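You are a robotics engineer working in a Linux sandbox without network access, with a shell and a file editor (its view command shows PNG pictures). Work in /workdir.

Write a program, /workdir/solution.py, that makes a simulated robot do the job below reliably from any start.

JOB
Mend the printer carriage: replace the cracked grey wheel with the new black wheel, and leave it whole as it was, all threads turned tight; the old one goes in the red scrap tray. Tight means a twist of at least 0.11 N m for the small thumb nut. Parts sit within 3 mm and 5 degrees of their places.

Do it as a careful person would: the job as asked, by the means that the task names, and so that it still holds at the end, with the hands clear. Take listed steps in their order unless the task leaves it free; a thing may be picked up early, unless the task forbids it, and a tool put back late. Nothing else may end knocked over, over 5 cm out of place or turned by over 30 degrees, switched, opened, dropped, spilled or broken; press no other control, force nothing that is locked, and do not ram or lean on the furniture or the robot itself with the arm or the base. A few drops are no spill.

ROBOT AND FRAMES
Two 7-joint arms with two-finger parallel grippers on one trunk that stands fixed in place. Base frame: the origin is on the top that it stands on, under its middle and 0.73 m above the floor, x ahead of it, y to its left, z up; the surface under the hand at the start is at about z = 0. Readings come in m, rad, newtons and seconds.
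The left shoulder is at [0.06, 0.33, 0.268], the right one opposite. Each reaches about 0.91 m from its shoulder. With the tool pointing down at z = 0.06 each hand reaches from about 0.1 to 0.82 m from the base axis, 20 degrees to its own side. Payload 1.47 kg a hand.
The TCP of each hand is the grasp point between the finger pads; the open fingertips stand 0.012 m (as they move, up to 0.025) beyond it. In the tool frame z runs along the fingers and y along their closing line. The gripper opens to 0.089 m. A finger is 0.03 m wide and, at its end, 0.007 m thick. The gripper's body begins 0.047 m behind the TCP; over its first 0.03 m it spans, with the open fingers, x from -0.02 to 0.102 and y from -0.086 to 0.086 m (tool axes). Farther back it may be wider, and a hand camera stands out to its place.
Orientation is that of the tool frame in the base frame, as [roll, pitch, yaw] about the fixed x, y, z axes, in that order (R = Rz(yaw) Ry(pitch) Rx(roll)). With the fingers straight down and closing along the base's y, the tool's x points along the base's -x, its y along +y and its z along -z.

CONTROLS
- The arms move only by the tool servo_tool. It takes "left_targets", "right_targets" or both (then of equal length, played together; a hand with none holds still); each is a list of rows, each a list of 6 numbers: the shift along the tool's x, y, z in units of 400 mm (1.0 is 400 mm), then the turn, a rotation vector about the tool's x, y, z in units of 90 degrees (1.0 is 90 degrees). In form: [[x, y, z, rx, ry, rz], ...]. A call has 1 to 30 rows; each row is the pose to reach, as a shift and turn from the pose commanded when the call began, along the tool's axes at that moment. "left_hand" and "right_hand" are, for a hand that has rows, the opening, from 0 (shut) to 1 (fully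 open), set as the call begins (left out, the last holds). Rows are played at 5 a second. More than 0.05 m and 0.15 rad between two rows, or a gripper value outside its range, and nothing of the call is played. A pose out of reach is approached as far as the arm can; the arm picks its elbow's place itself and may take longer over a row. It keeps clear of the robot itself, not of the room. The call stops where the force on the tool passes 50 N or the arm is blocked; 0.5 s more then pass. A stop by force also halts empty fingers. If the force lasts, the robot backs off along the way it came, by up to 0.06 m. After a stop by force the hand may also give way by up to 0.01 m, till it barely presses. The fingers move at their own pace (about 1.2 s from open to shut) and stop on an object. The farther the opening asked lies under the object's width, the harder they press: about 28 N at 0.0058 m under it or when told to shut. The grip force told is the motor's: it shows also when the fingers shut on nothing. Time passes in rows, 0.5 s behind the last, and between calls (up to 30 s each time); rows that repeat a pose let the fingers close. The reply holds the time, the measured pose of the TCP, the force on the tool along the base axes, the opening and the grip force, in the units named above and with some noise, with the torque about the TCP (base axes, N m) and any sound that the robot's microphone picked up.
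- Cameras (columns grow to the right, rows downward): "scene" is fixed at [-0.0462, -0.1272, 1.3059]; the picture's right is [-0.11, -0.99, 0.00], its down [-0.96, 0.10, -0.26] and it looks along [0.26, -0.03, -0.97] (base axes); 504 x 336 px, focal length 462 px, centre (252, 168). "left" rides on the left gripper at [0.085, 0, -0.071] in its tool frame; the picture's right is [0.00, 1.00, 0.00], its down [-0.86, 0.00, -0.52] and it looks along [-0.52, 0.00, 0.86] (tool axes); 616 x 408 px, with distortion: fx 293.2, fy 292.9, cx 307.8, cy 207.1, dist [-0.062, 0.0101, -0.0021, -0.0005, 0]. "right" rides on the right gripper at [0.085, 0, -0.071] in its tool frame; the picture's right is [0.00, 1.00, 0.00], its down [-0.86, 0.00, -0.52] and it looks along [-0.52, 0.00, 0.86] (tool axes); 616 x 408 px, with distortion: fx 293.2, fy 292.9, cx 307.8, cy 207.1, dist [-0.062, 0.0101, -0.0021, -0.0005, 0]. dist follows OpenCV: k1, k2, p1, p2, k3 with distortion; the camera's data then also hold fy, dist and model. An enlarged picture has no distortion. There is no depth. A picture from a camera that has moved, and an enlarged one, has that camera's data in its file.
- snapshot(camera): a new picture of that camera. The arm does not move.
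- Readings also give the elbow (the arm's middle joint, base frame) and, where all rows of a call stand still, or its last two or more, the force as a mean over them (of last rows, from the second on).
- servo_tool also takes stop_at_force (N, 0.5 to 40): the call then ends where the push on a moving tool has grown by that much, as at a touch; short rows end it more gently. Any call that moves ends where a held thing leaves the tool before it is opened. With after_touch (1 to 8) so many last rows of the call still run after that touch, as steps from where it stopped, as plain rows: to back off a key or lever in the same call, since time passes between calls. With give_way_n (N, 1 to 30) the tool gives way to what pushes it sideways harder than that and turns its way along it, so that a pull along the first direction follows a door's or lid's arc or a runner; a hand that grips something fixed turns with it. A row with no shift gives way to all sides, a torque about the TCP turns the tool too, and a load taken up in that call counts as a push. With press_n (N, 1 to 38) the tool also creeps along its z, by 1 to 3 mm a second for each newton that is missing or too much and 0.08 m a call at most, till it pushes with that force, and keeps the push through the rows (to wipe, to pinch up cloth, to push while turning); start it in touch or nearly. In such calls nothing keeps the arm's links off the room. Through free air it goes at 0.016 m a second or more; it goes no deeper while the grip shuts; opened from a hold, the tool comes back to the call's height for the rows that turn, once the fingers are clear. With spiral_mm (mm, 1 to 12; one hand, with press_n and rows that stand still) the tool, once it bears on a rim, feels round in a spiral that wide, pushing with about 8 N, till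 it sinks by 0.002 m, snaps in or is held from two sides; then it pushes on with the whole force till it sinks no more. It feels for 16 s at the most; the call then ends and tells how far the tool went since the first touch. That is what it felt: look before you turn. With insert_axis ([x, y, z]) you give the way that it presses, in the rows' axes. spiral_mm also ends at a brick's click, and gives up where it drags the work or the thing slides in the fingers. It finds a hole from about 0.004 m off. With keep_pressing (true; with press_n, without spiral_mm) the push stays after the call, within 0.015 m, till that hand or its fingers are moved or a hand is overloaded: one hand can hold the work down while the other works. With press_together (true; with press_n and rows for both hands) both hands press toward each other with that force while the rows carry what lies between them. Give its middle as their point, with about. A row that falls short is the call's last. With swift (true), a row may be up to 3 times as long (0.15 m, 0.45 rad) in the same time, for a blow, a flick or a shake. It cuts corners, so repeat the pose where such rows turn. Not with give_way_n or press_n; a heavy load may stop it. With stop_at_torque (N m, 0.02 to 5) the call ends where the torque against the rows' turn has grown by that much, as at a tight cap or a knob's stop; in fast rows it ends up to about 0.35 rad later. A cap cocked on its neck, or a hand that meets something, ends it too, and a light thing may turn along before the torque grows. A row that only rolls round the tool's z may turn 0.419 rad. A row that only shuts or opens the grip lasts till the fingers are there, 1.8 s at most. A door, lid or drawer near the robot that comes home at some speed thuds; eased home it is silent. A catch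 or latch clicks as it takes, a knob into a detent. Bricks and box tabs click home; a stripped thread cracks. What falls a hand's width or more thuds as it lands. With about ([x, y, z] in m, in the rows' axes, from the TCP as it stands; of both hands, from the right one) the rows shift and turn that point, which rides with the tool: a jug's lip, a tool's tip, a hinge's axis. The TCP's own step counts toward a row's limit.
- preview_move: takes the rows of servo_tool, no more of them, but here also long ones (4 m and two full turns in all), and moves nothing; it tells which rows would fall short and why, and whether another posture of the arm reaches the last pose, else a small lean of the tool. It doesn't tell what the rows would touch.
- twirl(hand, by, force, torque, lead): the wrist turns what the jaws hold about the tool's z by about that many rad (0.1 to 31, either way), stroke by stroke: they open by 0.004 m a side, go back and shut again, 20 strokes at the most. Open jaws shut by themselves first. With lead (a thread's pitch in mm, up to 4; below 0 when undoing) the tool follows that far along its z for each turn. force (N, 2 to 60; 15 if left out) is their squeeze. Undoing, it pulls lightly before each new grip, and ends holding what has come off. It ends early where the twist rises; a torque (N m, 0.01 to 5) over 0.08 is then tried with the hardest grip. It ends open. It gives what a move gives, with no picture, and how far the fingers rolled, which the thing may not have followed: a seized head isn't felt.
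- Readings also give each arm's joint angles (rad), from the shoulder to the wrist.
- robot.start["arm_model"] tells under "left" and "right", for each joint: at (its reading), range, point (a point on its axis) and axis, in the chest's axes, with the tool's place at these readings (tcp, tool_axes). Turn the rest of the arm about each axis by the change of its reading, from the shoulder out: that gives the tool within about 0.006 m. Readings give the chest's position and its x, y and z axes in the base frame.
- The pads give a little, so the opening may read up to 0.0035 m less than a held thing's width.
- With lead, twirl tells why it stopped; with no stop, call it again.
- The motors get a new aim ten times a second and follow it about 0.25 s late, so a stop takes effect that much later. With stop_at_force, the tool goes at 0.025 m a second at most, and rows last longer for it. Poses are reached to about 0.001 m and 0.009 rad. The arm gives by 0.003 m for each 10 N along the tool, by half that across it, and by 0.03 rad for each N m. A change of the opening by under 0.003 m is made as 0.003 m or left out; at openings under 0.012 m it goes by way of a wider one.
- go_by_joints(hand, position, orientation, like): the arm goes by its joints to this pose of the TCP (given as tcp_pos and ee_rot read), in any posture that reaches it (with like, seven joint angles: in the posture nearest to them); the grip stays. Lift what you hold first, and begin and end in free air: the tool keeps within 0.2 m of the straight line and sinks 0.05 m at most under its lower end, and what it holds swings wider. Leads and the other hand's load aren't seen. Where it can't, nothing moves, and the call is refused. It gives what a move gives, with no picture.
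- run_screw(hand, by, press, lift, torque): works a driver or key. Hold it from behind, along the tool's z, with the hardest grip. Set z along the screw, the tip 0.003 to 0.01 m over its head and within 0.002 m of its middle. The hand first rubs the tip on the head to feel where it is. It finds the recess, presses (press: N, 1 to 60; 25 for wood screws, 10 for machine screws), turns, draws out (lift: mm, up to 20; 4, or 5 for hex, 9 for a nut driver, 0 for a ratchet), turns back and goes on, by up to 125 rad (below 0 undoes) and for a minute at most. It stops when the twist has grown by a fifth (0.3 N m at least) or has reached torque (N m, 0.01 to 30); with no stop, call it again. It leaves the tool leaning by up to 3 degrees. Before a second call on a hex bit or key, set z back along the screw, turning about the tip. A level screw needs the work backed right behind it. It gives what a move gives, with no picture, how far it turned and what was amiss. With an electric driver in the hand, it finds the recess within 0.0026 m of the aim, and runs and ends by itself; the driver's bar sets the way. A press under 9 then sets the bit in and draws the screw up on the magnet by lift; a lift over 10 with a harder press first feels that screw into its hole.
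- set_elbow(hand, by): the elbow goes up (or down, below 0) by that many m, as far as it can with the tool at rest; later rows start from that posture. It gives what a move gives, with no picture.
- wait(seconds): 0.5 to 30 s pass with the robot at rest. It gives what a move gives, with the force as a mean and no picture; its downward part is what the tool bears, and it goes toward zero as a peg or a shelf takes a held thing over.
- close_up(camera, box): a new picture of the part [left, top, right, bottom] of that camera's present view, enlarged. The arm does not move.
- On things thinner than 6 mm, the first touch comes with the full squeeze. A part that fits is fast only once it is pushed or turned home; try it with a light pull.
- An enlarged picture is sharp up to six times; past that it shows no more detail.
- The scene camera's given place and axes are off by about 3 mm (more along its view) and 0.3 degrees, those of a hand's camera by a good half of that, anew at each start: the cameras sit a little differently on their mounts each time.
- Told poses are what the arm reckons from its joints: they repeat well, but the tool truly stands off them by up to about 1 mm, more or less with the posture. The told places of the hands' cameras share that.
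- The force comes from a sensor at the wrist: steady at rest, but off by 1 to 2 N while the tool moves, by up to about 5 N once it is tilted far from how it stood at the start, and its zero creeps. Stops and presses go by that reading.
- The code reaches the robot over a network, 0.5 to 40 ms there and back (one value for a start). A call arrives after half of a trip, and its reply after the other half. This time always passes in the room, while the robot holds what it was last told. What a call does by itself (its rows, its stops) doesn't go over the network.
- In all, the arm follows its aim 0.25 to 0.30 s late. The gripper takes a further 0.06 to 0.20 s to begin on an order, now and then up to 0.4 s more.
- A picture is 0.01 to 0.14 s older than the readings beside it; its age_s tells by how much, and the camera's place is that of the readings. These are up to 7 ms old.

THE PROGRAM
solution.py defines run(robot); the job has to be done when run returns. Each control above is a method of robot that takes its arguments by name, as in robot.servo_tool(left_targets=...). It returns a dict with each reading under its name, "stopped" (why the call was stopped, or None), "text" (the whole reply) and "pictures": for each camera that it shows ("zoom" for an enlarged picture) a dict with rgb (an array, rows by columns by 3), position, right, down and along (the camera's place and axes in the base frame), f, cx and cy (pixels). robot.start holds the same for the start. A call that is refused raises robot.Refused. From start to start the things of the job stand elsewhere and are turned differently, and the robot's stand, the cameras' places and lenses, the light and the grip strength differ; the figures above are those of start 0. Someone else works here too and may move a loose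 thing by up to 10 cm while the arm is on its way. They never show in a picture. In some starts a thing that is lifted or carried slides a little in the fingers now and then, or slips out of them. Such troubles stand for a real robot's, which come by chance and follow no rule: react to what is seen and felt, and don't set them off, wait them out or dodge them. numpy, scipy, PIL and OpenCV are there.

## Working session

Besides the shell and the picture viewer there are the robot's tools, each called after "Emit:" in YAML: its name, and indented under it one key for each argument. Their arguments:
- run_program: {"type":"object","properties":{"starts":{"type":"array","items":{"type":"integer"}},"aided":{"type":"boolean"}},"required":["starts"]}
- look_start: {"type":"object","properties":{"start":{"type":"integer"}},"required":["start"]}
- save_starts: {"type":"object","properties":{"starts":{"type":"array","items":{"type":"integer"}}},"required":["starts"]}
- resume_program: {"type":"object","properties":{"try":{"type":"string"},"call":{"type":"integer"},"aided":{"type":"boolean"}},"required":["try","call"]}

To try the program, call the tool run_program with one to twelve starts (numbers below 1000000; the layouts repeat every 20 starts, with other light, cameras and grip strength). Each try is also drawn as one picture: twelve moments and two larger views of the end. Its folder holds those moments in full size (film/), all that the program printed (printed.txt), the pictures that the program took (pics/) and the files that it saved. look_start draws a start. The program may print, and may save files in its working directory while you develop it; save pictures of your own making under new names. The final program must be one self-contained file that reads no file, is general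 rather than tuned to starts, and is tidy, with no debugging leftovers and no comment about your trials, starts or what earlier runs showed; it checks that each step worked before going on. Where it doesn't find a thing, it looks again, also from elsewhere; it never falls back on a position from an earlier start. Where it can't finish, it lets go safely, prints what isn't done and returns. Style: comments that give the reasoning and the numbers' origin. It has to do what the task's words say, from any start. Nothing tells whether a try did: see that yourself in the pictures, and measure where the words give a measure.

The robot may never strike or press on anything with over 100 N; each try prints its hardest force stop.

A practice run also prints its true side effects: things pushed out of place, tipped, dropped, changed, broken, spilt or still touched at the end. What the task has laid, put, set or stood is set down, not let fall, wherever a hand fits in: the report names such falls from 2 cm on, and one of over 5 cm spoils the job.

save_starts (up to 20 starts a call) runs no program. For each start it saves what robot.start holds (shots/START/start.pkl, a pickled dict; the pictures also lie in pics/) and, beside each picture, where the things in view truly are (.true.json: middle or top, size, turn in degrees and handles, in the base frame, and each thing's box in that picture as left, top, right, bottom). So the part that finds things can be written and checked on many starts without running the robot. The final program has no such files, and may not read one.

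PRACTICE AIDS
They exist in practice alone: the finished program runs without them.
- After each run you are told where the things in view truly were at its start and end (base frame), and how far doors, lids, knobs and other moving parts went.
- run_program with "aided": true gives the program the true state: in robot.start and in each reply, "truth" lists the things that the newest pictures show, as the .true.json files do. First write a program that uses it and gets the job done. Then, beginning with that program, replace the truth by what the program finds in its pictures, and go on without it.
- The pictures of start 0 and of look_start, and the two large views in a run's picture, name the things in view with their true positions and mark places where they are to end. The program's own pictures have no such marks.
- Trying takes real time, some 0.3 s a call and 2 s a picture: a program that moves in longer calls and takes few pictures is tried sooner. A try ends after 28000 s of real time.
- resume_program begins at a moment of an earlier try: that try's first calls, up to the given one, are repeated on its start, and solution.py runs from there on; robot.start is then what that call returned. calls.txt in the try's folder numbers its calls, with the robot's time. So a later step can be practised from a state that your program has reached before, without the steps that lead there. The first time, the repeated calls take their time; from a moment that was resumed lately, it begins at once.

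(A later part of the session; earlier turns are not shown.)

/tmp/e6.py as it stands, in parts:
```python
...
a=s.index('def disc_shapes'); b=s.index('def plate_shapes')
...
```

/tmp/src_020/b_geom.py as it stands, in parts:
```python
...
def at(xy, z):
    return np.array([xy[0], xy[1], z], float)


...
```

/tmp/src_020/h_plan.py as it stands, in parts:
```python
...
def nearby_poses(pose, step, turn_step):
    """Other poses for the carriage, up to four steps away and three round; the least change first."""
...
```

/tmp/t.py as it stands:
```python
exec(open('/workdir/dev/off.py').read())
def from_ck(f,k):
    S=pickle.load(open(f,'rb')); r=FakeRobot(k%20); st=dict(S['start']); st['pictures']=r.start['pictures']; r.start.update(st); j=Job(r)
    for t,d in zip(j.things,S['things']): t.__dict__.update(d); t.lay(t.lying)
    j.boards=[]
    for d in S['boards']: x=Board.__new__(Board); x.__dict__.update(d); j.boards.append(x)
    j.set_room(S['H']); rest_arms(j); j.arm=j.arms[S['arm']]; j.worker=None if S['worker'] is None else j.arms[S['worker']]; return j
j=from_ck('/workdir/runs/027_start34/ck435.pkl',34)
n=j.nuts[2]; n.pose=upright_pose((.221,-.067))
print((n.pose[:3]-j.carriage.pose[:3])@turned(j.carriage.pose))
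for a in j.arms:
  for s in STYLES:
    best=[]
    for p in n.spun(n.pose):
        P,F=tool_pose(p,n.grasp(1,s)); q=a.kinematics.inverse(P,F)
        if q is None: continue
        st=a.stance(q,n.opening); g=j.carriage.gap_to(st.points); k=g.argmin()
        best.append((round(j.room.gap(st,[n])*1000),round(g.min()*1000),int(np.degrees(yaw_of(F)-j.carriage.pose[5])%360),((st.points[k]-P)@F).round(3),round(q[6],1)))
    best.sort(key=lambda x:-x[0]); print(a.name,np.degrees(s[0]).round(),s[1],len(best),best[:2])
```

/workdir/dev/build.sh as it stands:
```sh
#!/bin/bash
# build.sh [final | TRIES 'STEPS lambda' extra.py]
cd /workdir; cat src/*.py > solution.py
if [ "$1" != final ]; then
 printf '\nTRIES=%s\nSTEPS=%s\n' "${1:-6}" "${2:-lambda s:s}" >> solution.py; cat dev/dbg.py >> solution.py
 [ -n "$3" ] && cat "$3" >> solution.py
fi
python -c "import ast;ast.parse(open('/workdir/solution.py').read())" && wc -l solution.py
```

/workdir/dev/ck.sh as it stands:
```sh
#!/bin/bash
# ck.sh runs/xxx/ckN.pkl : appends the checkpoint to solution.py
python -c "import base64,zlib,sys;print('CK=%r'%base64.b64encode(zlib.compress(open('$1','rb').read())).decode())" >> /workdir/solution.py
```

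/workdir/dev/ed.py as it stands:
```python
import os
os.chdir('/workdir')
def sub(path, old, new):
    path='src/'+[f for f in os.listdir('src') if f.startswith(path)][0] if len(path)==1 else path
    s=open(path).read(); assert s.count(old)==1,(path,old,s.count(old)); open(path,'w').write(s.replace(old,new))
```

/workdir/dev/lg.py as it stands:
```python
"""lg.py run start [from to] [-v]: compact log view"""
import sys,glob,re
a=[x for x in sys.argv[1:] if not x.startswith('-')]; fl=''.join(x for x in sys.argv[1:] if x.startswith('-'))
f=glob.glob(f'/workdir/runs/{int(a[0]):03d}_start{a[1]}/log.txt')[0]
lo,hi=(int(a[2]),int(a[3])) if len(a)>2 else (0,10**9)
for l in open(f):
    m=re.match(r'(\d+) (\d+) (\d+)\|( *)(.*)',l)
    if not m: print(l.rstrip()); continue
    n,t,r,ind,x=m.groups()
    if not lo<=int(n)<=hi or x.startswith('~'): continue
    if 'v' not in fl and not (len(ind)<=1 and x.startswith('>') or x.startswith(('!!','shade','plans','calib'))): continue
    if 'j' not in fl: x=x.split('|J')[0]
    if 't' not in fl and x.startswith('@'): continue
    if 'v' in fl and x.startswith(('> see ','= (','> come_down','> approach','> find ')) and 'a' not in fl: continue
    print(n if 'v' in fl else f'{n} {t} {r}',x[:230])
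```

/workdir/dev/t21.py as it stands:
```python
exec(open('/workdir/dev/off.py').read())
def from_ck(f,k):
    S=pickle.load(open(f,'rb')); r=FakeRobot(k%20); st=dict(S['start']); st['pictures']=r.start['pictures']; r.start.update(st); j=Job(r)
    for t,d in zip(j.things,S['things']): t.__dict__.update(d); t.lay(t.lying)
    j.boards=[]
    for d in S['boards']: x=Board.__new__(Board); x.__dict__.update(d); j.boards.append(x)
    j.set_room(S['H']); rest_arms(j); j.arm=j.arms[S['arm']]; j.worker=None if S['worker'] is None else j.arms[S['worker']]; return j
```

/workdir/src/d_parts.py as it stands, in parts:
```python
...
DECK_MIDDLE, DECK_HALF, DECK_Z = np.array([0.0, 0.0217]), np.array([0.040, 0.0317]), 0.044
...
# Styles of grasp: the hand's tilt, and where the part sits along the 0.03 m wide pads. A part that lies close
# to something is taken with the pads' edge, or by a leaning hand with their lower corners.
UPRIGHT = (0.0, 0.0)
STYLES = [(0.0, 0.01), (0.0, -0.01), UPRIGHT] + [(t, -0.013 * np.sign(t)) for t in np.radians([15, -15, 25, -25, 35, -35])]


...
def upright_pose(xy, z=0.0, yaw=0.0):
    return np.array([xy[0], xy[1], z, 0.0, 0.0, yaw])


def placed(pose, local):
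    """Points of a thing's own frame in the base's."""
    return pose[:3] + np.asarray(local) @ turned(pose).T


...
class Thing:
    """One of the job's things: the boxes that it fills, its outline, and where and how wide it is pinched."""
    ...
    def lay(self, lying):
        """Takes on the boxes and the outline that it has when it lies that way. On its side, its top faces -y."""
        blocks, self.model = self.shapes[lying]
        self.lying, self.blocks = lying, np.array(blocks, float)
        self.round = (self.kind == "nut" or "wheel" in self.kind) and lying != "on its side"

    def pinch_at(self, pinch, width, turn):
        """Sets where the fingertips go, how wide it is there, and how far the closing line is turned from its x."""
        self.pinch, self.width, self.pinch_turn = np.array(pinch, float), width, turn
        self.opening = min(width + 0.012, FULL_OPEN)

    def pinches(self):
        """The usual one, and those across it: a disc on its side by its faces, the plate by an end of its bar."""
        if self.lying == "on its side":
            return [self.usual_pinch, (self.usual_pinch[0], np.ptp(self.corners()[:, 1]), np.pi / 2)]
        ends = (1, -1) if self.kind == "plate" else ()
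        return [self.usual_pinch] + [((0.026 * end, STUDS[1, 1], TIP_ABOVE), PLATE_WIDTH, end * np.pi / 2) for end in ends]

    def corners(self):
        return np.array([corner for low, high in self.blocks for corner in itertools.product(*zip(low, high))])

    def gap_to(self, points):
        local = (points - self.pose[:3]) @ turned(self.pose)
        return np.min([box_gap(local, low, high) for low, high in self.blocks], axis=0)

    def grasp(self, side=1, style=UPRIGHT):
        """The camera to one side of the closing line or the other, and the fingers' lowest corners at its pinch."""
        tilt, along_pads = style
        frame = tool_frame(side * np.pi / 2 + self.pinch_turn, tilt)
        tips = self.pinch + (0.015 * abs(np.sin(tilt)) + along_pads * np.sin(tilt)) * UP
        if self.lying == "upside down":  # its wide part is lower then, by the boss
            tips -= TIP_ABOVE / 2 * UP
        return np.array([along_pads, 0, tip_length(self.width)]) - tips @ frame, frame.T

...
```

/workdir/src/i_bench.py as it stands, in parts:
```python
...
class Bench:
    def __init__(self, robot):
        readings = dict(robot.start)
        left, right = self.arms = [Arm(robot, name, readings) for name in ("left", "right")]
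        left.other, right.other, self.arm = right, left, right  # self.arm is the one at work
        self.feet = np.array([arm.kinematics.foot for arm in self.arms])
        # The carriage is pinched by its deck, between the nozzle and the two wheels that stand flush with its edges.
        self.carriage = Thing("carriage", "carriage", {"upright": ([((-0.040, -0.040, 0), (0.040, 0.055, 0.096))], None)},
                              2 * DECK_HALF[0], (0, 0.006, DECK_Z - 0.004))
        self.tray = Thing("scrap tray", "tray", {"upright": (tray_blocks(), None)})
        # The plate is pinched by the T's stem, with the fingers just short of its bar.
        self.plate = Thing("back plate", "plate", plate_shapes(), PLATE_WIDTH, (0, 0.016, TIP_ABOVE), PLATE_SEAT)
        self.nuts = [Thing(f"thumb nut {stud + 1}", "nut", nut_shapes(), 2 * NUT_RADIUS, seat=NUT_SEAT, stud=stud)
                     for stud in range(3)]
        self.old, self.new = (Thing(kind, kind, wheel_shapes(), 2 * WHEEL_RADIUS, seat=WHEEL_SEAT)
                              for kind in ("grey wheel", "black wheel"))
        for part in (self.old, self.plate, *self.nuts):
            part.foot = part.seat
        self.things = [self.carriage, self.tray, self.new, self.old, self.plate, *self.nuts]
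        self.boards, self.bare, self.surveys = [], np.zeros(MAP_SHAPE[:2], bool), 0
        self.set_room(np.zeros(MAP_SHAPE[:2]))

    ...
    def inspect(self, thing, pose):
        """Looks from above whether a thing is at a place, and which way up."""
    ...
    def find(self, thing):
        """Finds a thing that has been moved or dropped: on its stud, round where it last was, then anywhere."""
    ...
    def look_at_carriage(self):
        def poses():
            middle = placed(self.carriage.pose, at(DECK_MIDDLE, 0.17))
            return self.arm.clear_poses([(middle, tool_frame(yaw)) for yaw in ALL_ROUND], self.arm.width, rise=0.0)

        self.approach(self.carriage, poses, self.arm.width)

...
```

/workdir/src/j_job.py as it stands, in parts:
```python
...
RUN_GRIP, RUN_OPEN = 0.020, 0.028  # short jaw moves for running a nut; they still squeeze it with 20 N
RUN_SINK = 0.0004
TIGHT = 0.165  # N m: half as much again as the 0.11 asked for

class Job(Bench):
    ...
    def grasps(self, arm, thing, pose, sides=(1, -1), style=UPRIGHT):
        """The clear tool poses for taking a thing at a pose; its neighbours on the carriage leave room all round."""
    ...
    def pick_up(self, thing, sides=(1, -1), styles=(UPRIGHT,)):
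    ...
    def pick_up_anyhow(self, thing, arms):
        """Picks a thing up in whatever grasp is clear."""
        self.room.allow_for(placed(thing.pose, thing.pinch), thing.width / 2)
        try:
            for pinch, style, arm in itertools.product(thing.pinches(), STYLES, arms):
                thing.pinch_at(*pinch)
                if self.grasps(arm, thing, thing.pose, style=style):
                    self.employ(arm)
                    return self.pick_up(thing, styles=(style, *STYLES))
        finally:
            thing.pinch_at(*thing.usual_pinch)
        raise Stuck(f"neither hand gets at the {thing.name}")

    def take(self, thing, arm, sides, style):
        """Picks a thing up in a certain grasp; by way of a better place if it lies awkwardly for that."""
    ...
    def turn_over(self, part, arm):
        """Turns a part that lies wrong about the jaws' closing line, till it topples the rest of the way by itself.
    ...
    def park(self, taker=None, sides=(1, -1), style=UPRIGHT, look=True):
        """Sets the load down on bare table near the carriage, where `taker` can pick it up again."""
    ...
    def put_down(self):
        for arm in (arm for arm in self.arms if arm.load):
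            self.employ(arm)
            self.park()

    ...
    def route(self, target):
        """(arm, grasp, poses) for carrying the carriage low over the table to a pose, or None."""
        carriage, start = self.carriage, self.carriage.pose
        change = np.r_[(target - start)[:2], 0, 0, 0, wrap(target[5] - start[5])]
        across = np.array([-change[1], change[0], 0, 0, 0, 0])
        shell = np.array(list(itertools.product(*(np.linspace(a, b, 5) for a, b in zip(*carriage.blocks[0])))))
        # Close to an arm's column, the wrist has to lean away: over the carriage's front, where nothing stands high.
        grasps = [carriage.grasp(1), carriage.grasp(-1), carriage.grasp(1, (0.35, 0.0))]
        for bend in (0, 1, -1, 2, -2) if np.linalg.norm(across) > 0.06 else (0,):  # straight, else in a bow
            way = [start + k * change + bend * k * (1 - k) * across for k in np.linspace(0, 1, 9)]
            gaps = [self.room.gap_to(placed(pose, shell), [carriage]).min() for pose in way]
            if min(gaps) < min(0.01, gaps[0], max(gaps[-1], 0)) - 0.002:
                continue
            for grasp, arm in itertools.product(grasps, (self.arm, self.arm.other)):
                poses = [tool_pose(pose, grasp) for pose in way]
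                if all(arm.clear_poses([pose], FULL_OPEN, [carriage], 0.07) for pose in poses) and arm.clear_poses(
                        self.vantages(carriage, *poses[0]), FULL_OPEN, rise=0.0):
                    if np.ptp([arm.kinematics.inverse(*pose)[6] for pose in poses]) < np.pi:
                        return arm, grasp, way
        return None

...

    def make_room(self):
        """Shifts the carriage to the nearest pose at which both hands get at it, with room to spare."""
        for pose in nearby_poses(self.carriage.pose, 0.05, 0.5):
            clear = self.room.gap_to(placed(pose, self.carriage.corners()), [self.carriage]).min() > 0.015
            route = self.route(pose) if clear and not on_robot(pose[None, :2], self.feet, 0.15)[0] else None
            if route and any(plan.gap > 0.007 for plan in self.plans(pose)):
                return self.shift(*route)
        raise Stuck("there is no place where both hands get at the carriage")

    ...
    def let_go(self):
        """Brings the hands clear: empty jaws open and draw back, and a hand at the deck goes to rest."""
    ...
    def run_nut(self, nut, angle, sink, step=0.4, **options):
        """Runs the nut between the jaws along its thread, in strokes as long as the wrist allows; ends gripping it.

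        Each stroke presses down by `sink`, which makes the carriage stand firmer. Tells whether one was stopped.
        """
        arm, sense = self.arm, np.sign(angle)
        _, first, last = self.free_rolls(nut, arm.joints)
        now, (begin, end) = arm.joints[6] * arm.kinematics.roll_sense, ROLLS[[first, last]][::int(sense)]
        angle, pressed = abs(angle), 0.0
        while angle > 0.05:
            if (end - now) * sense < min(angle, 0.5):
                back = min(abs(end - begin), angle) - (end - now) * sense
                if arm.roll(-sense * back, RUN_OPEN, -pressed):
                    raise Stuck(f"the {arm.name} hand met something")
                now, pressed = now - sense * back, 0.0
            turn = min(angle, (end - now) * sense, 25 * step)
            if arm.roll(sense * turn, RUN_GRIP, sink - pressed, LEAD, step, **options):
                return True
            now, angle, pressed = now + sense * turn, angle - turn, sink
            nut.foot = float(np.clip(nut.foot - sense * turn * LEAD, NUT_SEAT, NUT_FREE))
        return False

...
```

```bash
cd /workdir; python - <<'E'
exec(open('/workdir/dev/ed.py').read())
sub('i','''        self.carriage = Thing("carriage", "carriage", {"upright": ([((-0.040, -0.040, 0), (0.040, 0.055, 0.096))], None)},
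                              2 * DECK_HALF[0], (0, 0.006, DECK_Z - 0.004))''','''        body, nozzle = ((-0.040, -0.012, 0), (0.040, 0.055, 0.096)), ((-0.016, -0.040, 0), (0.016, -0.012, 0.050))
        self.carriage = Thing("carriage", "carriage", {"upright": ([body, nozzle], None)},
                              2 * DECK_HALF[0], (0, 0.006, DECK_Z - 0.004))''')
sub('d','''    def corners(self):
        return np.array([corner for low, high in self.blocks for corner in itertools.product(*zip(low, high))])
''','''    def corners(self, ticks=2):
        """The corners of its boxes; with more ticks, also points between them."""
        return np.array([point for low, high in self.blocks for point in itertools.product(*np.linspace(low, high, ticks).T)])
''')
sub('d','''# to something is taken with the pads' edge, or by a leaning hand with their lower corners.
UPRIGHT = (0.0, 0.0)
STYLES = [(0.0, 0.01), (0.0, -0.01), UPRIGHT] + [(t, -0.013 * np.sign(t)) for t in np.radians([15, -15, 25, -25, 35, -35])]
''','''# to something is taken with the pads' edge. Leaning by 10 degrees takes the hand's body off a wall that the part
# touches; leaning farther, under an overhang, leaves only the pads' lower corners to grip with.
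UPRIGHT = (0.0, 0.0)
STYLES = [(0.0, 0.01), (0.0, -0.01), UPRIGHT] + [(t, 0.01 * np.sign(t)) for t in np.radians([10, -10])]
STYLES += [(t, -0.013 * np.sign(t)) for t in np.radians([15, -15, 25, -25, 35, -35])]
''')
sub('d','''        if self.lying == "upside down":  # its wide part is lower then, by the boss
''','''        if self.lying == "upside down" or tilt * along_pads > 0:  # its wide part is lower, or the pads' edge higher
''')
sub('j','''        shell = np.array(list(itertools.product(*(np.linspace(a, b, 5) for a, b in zip(*carriage.blocks[0])))))
''','')
sub('j','''placed(pose, shell), [carriage])''','''placed(pose, carriage.corners(5)), [carriage])''')
sub('j','''    def make_room(self):
        """Shifts the carriage to the nearest pose at which both hands get at it, with room to spare."""
        for pose in nearby_poses(self.carriage.pose, 0.05, 0.5):
            clear = self.room.gap_to(placed(pose, self.carriage.corners()), [self.carriage]).min() > 0.015
            route''','''    def make_room(self, beside=None):
        """Shifts the carriage to the nearest pose at which both hands get at it, and a hand at the thing beside it."""
        for pose in nearby_poses(self.carriage.pose, 0.05, 0.5):
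            shell = placed(pose, self.carriage.corners(5))
            clear = self.room.gap_to(shell, [self.carriage]).min() > 0.015 and not (beside and beside.gap_to(shell).min() < 0.04)
            route''')
sub('j','''            thing.pinch_at(*thing.usual_pinch)
        raise Stuck''','''            thing.pinch_at(*thing.usual_pinch)
        if thing.gap_to(placed(self.carriage.pose, self.carriage.corners(5))).min() < 0.03:
            self.make_room(thing)
        raise Stuck''')
sub('j','RUN_SINK = 0.0004\n','RUN_SINK = 0.0004  # aiming this much low keeps the joints\' steps from lifting the carriage by its nut\n')
sub('j','''        Each stroke presses down by `sink`, which makes the carriage stand firmer. Tells whether one was stopped.''','''        Each stroke aims `sink` lower than the thread would lead it. Tells whether one was stopped.''')
E
cat dev/t21.py > /tmp/t.py; cat >> /tmp/t.py <<'E'
j=from_ck('/workdir/runs/027_start34/ck435.pkl',34)
n=j.nuts[2]
for loc in [(-.06,.036),(-.052,.02),(.052,.04),(0,.067),(.03,.067),(.03,-.025),(0,-.052)]:
    n.pose=upright_pose(placed(j.carriage.pose,at(loc,0)))
    print(loc,[[len(j.grasps(a,n,n.pose,style=s)) for s in STYLES] for a in j.arms])
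n.pose=upright_pose(placed(j.carriage.pose,at((.03,-.025),0)))
Job.shift=lambda s,a,g,w:print('shift',a.name,w[0],w[-1])
t=time.time(); j.make_room(n); print(time.time()-t)
E
python /tmp/t.py
```

```text
(-0.06, 0.036) [[0, 0, 0, 2, 2, 0, 0, 0, 0, 0, 0], [0, 0, 0, 0, 2, 0, 0, 0, 0, 0, 0]]
(-0.052, 0.02) [[0, 0, 0, 1, 1, 0, 0, 0, 0, 0, 0], [0, 0, 0, 0, 1, 0, 0, 0, 0, 0, 0]]
(0.052, 0.04) [[0, 0, 0, 0, 0, 0, 0, 0, 0, 0, 0], [0, 0, 0, 0, 0, 0, 0, 0, 0, 0, 0]]
(0, 0.067) [[0, 0, 0, 1, 1, 0, 0, 0, 0, 0, 0], [0, 0, 0, 1, 1, 0, 0, 0, 0, 0, 0]]
(0.03, 0.067) [[0, 0, 0, 2, 2, 0, 0, 0, 0, 0, 0], [0, 0, 0, 2, 2, 0, 0, 0, 0, 0, 0]]
(0.03, -0.025) [[0, 0, 0, 0, 0, 0, 0, 0, 0, 0, 0], [0, 0, 0, 0, 0, 0, 0, 0, 0, 0, 0]]
(0, -0.052) [[0, 1, 0, 0, 0, 0, 0, 0, 0, 0, 0], [0, 1, 0, 0, 0, 0, 0, 0, 0, 0, 0]]
shift right [ 0.17  -0.114 -0.     0.     0.     4.43 ] [ 0.22  -0.064 -0.     0.     0.     4.43 ]
4.373538017272949
```

```bash
cd /workdir; cat > dev/x4.py <<'E'

def experiment(j):
    def tell(tag,part,key):
        p=part.pose; j.inspect(part,p)
        T=[t for t in j.arm.readings.get('truth',[]) if key in t['name']]; T.sort(key=lambda t:np.hypot(*(np.array(t['centre'][:2])-p[:2])))
        print(tag,_S['n'],p[:3],part.lying,part.pose,[(t['centre'],t['yaw'],t['tilt']) for t in T][:1])
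    def guard(f):
        try: f()
        except Stuck as e: print('stuck',e); j.let_go(); j.put_down()
    for part,key,k in ((j.nuts[0],'nut',3),(j.new,'black wheel',4),(j.new,'black wheel',3),(j.plate,'back plate',3)):
        def go(): j.find(part); j.pick_up(part,styles=(STYLES[k],)); j.park(); tell(key,part,key)
        guard(go)
    def cross():
        p=j.plate; j.find(p); p.pinch_at(*p.pinches()[1])
        try: j.pick_up(p,styles=STYLES)
        finally: p.pinch_at(*p.usual_pinch)
        j.park(); tell('cross',p,'back plate')
    guard(cross)
    def side():
        n=j.nuts[1]; j.find(n); n.lay('upside down'); j.turn_over(n,j.arm); print(n.lying); j.find(n); n.pinch_at(*n.pinches()[-1])
        try: j.pick_up(n,styles=STYLES)
        finally: n.pinch_at(*n.usual_pinch)
        j.park(); tell('faces',n,'nut')
    guard(side)
    def room(): j.find(j.nuts[2]); print(j.carriage.pose); j.make_room(j.nuts[2]); j.look_at_carriage(); print(j.carriage.pose)
    guard(room)
E
dev/build.sh 3 'lambda s:s' dev/x4.py && dev/ck.sh runs/020_start34/ck297.pkl
```

```text
2292 solution.py
```

Emit:
resume_program:
  try: "020_start34"
  call: 297
  aided: true

```text
start 34: the program ran to its end; ended at 848 s after 156 calls; force stops 0; side effects: none; picture: runs/028_start34/film.png
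truly, at the start (base frame, m): print head middle [0.135, -0.117, 0.044], turned -90.0 degrees; black wheel middle [0.331, -0.233, 0.005], turned 70.0 degrees; black wheel middle [0.167, -0.089, 0.059], turned -90.0 degrees; back plate middle [0.146, -0.117, 0.07], turned -90.0 degrees; small thumb nut middle [0.124, -0.117, 0.084], turned -90.0 degrees; small thumb nut middle [0.167, -0.089, 0.084], turned -90.0 degrees; small thumb nut middle [0.167, -0.145, 0.084], turned -90.0 degrees; cracked grey wheel middle [0.124, -0.117, 0.059], turned -90.0 degrees; red scrap tray top [0.369, -0.141, 0.004], turned -97.0 degrees; leaflet middle [0.559, -0.252, 0.133], turned -94.0 degrees; red scrap tray middle [0.369, -0.141, 0.012], turned -97.0 degrees; resin bishop middle [0.445, 0.17, 0.028], turned 180.0 degrees; resin pawn middle [0.37, 0.17, 0.022], turned 180.0 degrees; brown flat box left back ear middle [0.395, -0.688, 0.002], turned to 0.0 degrees (shut 90.0, open 0.0); brown flat box left side middle [0.283, -0.688, 0.002], turned to 0.0 degrees (shut 90.0, open 0.0); resin rook middle [0.425, 0.245, 0.025], turned 180.0 degrees
truly, at the end (base frame, m): print head middle [0.191, -0.123, 0.044], turned -88.0 degrees; black wheel middle [0.321, -0.306, 0.005], turned 75.0 degrees; black wheel middle [0.222, -0.094, 0.059], turned -88.0 degrees; black wheel middle [0.224, -0.15, 0.059], turned -88.0 degrees; back plate middle [0.26, 0.061, 0.006], turned -60.0 degrees; small thumb nut middle [0.2, -0.019, 0.007], turned 67.0 degrees; cracked grey wheel middle [0.18, -0.123, 0.059], turned -88.0 degrees; red scrap tray top [0.369, -0.141, 0.004], turned -97.0 degrees; red scrap tray middle [0.369, -0.141, 0.012], turned -97.0 degrees; mold base middle [0.37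, 0.43, 0.049], turned -90.0 degrees; top frame middle [0.23, 0.43, 0.016], turned -90.0 degrees; corner post middle [0.24, 0.195, 0.035], turned -90.0 degrees; leaflet middle [0.589, 0.43, 0.133], turned -90.0 degrees; corner post middle [0.305, 0.195, 0.035], turned -90.0 degrees; resin pawn middle [0.37, 0.17, 0.022], turned 180.0 degrees; corner post middle [0.305, 0.26, 0.035], turned 0.0 degrees
truly, parts that move: brown flat box left back ear turns from 90 (shut) to 0 (open) degrees: 0 at the start, 0 to 0 on the way, 0 at the end; brown flat box left side turns from 90 (shut) to 0 (open) degrees: 0 at the start, 0 to 0 on the way, 0 at the end
nut 318 [ 0.2994 -0.0398 -0.0003] upright [ 0.2993 -0.0396 -0.0003  0.      0.      2.8778] [([0.299, -0.039, 0.007], -56.0, 0)]
black wheel 338 [ 0.3009 -0.2598  0.0005] upright [ 0.301  -0.2598  0.0005  0.      0.      0.0002] [([0.301, -0.259, 0.005], 70.0, 0)]
stuck the fingers didn't shut on the black wheel
back plate 369 [0.2455 0.0446 0.0008] upright [ 0.2459  0.0447  0.0008  0.      0.     -0.7917] [([0.261, 0.061, 0.006], -45.0, 0)]
cross 388 [0.2416 0.0498 0.0007] upright [ 0.2413  0.0501  0.0007  0.      0.     -1.0501] [([0.26, 0.061, 0.006], -60.0, 0)]
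on its side
stuck the thumb nut 2 slipped out of the fingers
[ 0.1827 -0.1337 -0.0001  0.      0.     -1.043 ]
[ 0.1807 -0.1247 -0.0001  0.      0.     -1.5338]
calls 453 clock 848.1 real 335
```

```bash
cd /workdir; python dev/lg.py 28 34 338 352 -v | cut -c1-170 | head -24; python dev/lg.py 28 34 415 436 -vt | cut -c1-200 | grep -v " fit"
```

```text
338 fit 301.0,-259.8,0.5 0.0 d 0.1,0.0,0.0,0.0,0.0,0.0 s 0.98
338 > pick_up  black wheel
339 # se r hand=0.404 n=2 P 294.4,-284.3,199.8 75 F 0.8,0.9,-1.0 T 0.02 w 0.0411  
340 # se r force=8 hand=0.404 n=4 P 294.1,-283.9,88.6 75 F 1.1,0.5,-0.8 T 0.03 w 0.036  
341 fit 301.0,-260.0,0.5 0.0 d -0.0,-0.2,0.0,0.0,0.0,0.0 s 1.00
342 # se r force=8 n=1 P 295.2,-279.8,88.3 75 F 0.8,0.7,-0.9 T 0.02 w 0.036  
343 # se r force=8 n=1 P 295.7,-279.8,63.2 75 F 0.7,0.7,-1.0 T 0.01 w 0.036  
344 # se r force=8 n=2 P 296.8,-274.6,33.1 75 F 0.5,0.6,-0.7 T 0.02 w 0.036  
345 # se r force=8 n=1 P 297.6,-274.2,29.4 75 F 0.8,0.8,-0.9 T 0.02 w 0.036  
345 > grab  black wheel [ 0.301  -0.26    0.0005  0.      0.      0.0002]
346 # se r hand=0.202 n=1 P 297.5,-274.2,29.4 75 F 0.9,0.8,-0.9 T 0.03 w 0.018  
346 !! the fingers didn't shut on the black wheel
346 > let_go 
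347 # se r hand=0.382 n=1 P 297.5,-274.2,29.3 75 F 0.9,0.8,-0.9 T 0.02 w 0.0339  
348 # se r n=1 P 296.5,-277.2,49.3 75 F 1.2,0.7,-0.4 T 0.02 w 0.0339  
349 # se r n=4 P 296.5,-277.5,145.5 75 F 0.8,0.3,-1.0 T 0.01 w 0.0339  
349 > pick_up  back plate
350 # se r hand=0.326 n=9 P 260.0,18.2,145.6 45 F 0.9,0.7,-0.5 T 0.01 w 0.0288  
351 # se r force=8 hand=0.326 n=2 P 259.5,19.3,88.4 45 F 0.6,0.7,-0.5 T 0.0 w 0.0288  
352 fit 264.5,24.8,0.4 -44.8 d -0.6,-0.0,0.0,0.0,0.0,0.4 s 0.96
415 # se r n=2 P 268.1,-216.0,68.8 -60 F 1.1,0.9,-1.9 T 0.03 w 0.0219  
415 > park  right (-1) (-0.1745, -0.0090)
416 # se r n=3 P 268.0,-216.3,144.6 -60 F 0.8,0.9,-1.9 T 0.03 w 0.0219  
417 # se r n=20 P 230.3,0.3,144.9 68 F 3.2,1.3,-1.5 T 0.38 w 0.0219  
418 # se r n=8 P 213.8,86.3,145.1 135 F 3.7,1.3,-1.2 T 0.5 w 0.0219  
419 # se r force=8 n=3 P 213.9,86.5,62.7 135 F 3.9,1.2,-1.3 T 0.52 w 0.0219  
419 > set_down  [ 0.2007  0.0999  0.0355  0.0015 -0.0036 -2.3582] 0.0000 False
420 # se r force=6 n=1 P 214.4,86.9,42.1 135 F 3.6,1.3,-1.0 T 0.48 w 0.0219  
421 # se r force=4.0 n=20 P 215.0,86.7,30.6 135 F 3.8,0.8,-0.3 T 0.46 w 0.0219 stopped in row 13 (right hand): the force on the tool changed by as much as was asked; the commanded pose now lies on the
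422 # se r hand=0.382 n=1 P 215.0,86.7,30.6 135 F 3.7,1.1,-0.9 T 0.49 w 0.0339  
423 # se r n=2 P 239.4,60.6,47.8 135 F 3.9,1.5,-0.9 T 0.54 w 0.0339  
423 > inspect  thumb nut 2 [ 0.2018  0.1001  0.      0.      0.     -2.3582]
424 # se r hand=1.0 n=5 P 240.7,61.1,200.0 135 F 3.7,1.2,-1.4 T 0.49 w 0.0888  
425 # se r hand=1.0 n=15 P 202.4,100.7,200.0 -135 F 0.4,0.5,-1.4 T 0.0 w 0.0888  
426 @ clos r he 192,-127,44/-60 wh 321,-306,5/75 wh 206,-87,59/-60 wh 234,-135,59/-60 pl 260,61,6/-60 nu 299,-39,7/-56 nu 198,90,11/-136/t90 nu 200,-19,7/67 GW 182,-132,59/-60 tr 369,-141,4/-97
426 > pick_up  thumb nut 2
427 # se r hand=0.292 n=1 P 205.6,96.4,199.7 -136 F 0.4,0.6,-1.6 T 0.0 w 0.0264  
428 # se r force=8 hand=0.292 n=4 P 204.8,96.3,88.3 -136 F 0.6,0.4,-1.5 T 0.01 w 0.0264  
429 @ clos r he 192,-127,44/-60 wh 321,-306,5/75 wh 206,-87,59/-60 wh 234,-135,59/-60 pl 260,61,6/-60 nu 299,-39,7/-56 nu 198,90,11/-136/t90 nu 200,-19,7/67 GW 182,-132,59/-60 tr 369,-141,4/-97
430 # se r force=8 n=1 P 206.5,96.1,88.6 -136 F 0.5,0.6,-1.3 T 0.01 w 0.0264  
431 # se r force=8 n=1 P 205.8,96.1,62.8 -136 F 0.5,0.7,-1.4 T 0.0 w 0.0264  
432 # se r force=8 n=2 P 205.8,96.3,31.7 -136 F 0.2,0.6,-1.5 T 0.0 w 0.0264  
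433 # se r force=8 n=1 P 205.2,96.3,27.9 -136 F 0.9,0.8,-1.6 T 0.01 w 0.0264  
433 > grab  thumb nut 2 [0.1986 0.0891 0.     0.     0.     0.7738]
434 # se r hand=0.09 n=1 P 205.2,96.3,27.8 -136 F 0.5,0.6,-1.3 T 0.01 w 0.0141  
435 # se r n=2 P 205.5,96.0,68.0 -136 F 0.4,0.6,-2.1 T -0.01 w 0.0141  
435 > park 
436 # se r n=3 P 206.0,95.8,145.3 -136 F 0.6,0.5,-1.4 T 0.0 w 0.0081 heard: thud stopped in row 3 (right hand): the held thing left the tool; the commanded pose is now the measured one 
436 !! the thumb nut 2 slipped out of the fingers
436 > let_go 
436 > make_room  thumb nut 3
436 plans [ 0.18  -0.123 -0.     0.     0.    -1.543] [('r', 0, 42, 10), ('r', 0, 42, 10), ('r', 0, 42, 10), ('r', 0, 42, 10), ('l', 1, 42, 9), ('l', 1, 42, 9), ('l', 1, 42, 9), ('l', 1, 42, 9)]
436 > shift  right ([-0.006   0.      0.0555], <yaw 90 z [ 0.  0. -1.]>) <9>
```

```bash
cd /workdir; cp -r src /tmp/src_029; dev/build.sh 6 'lambda s:s'
```

```text
2266 solution.py
```

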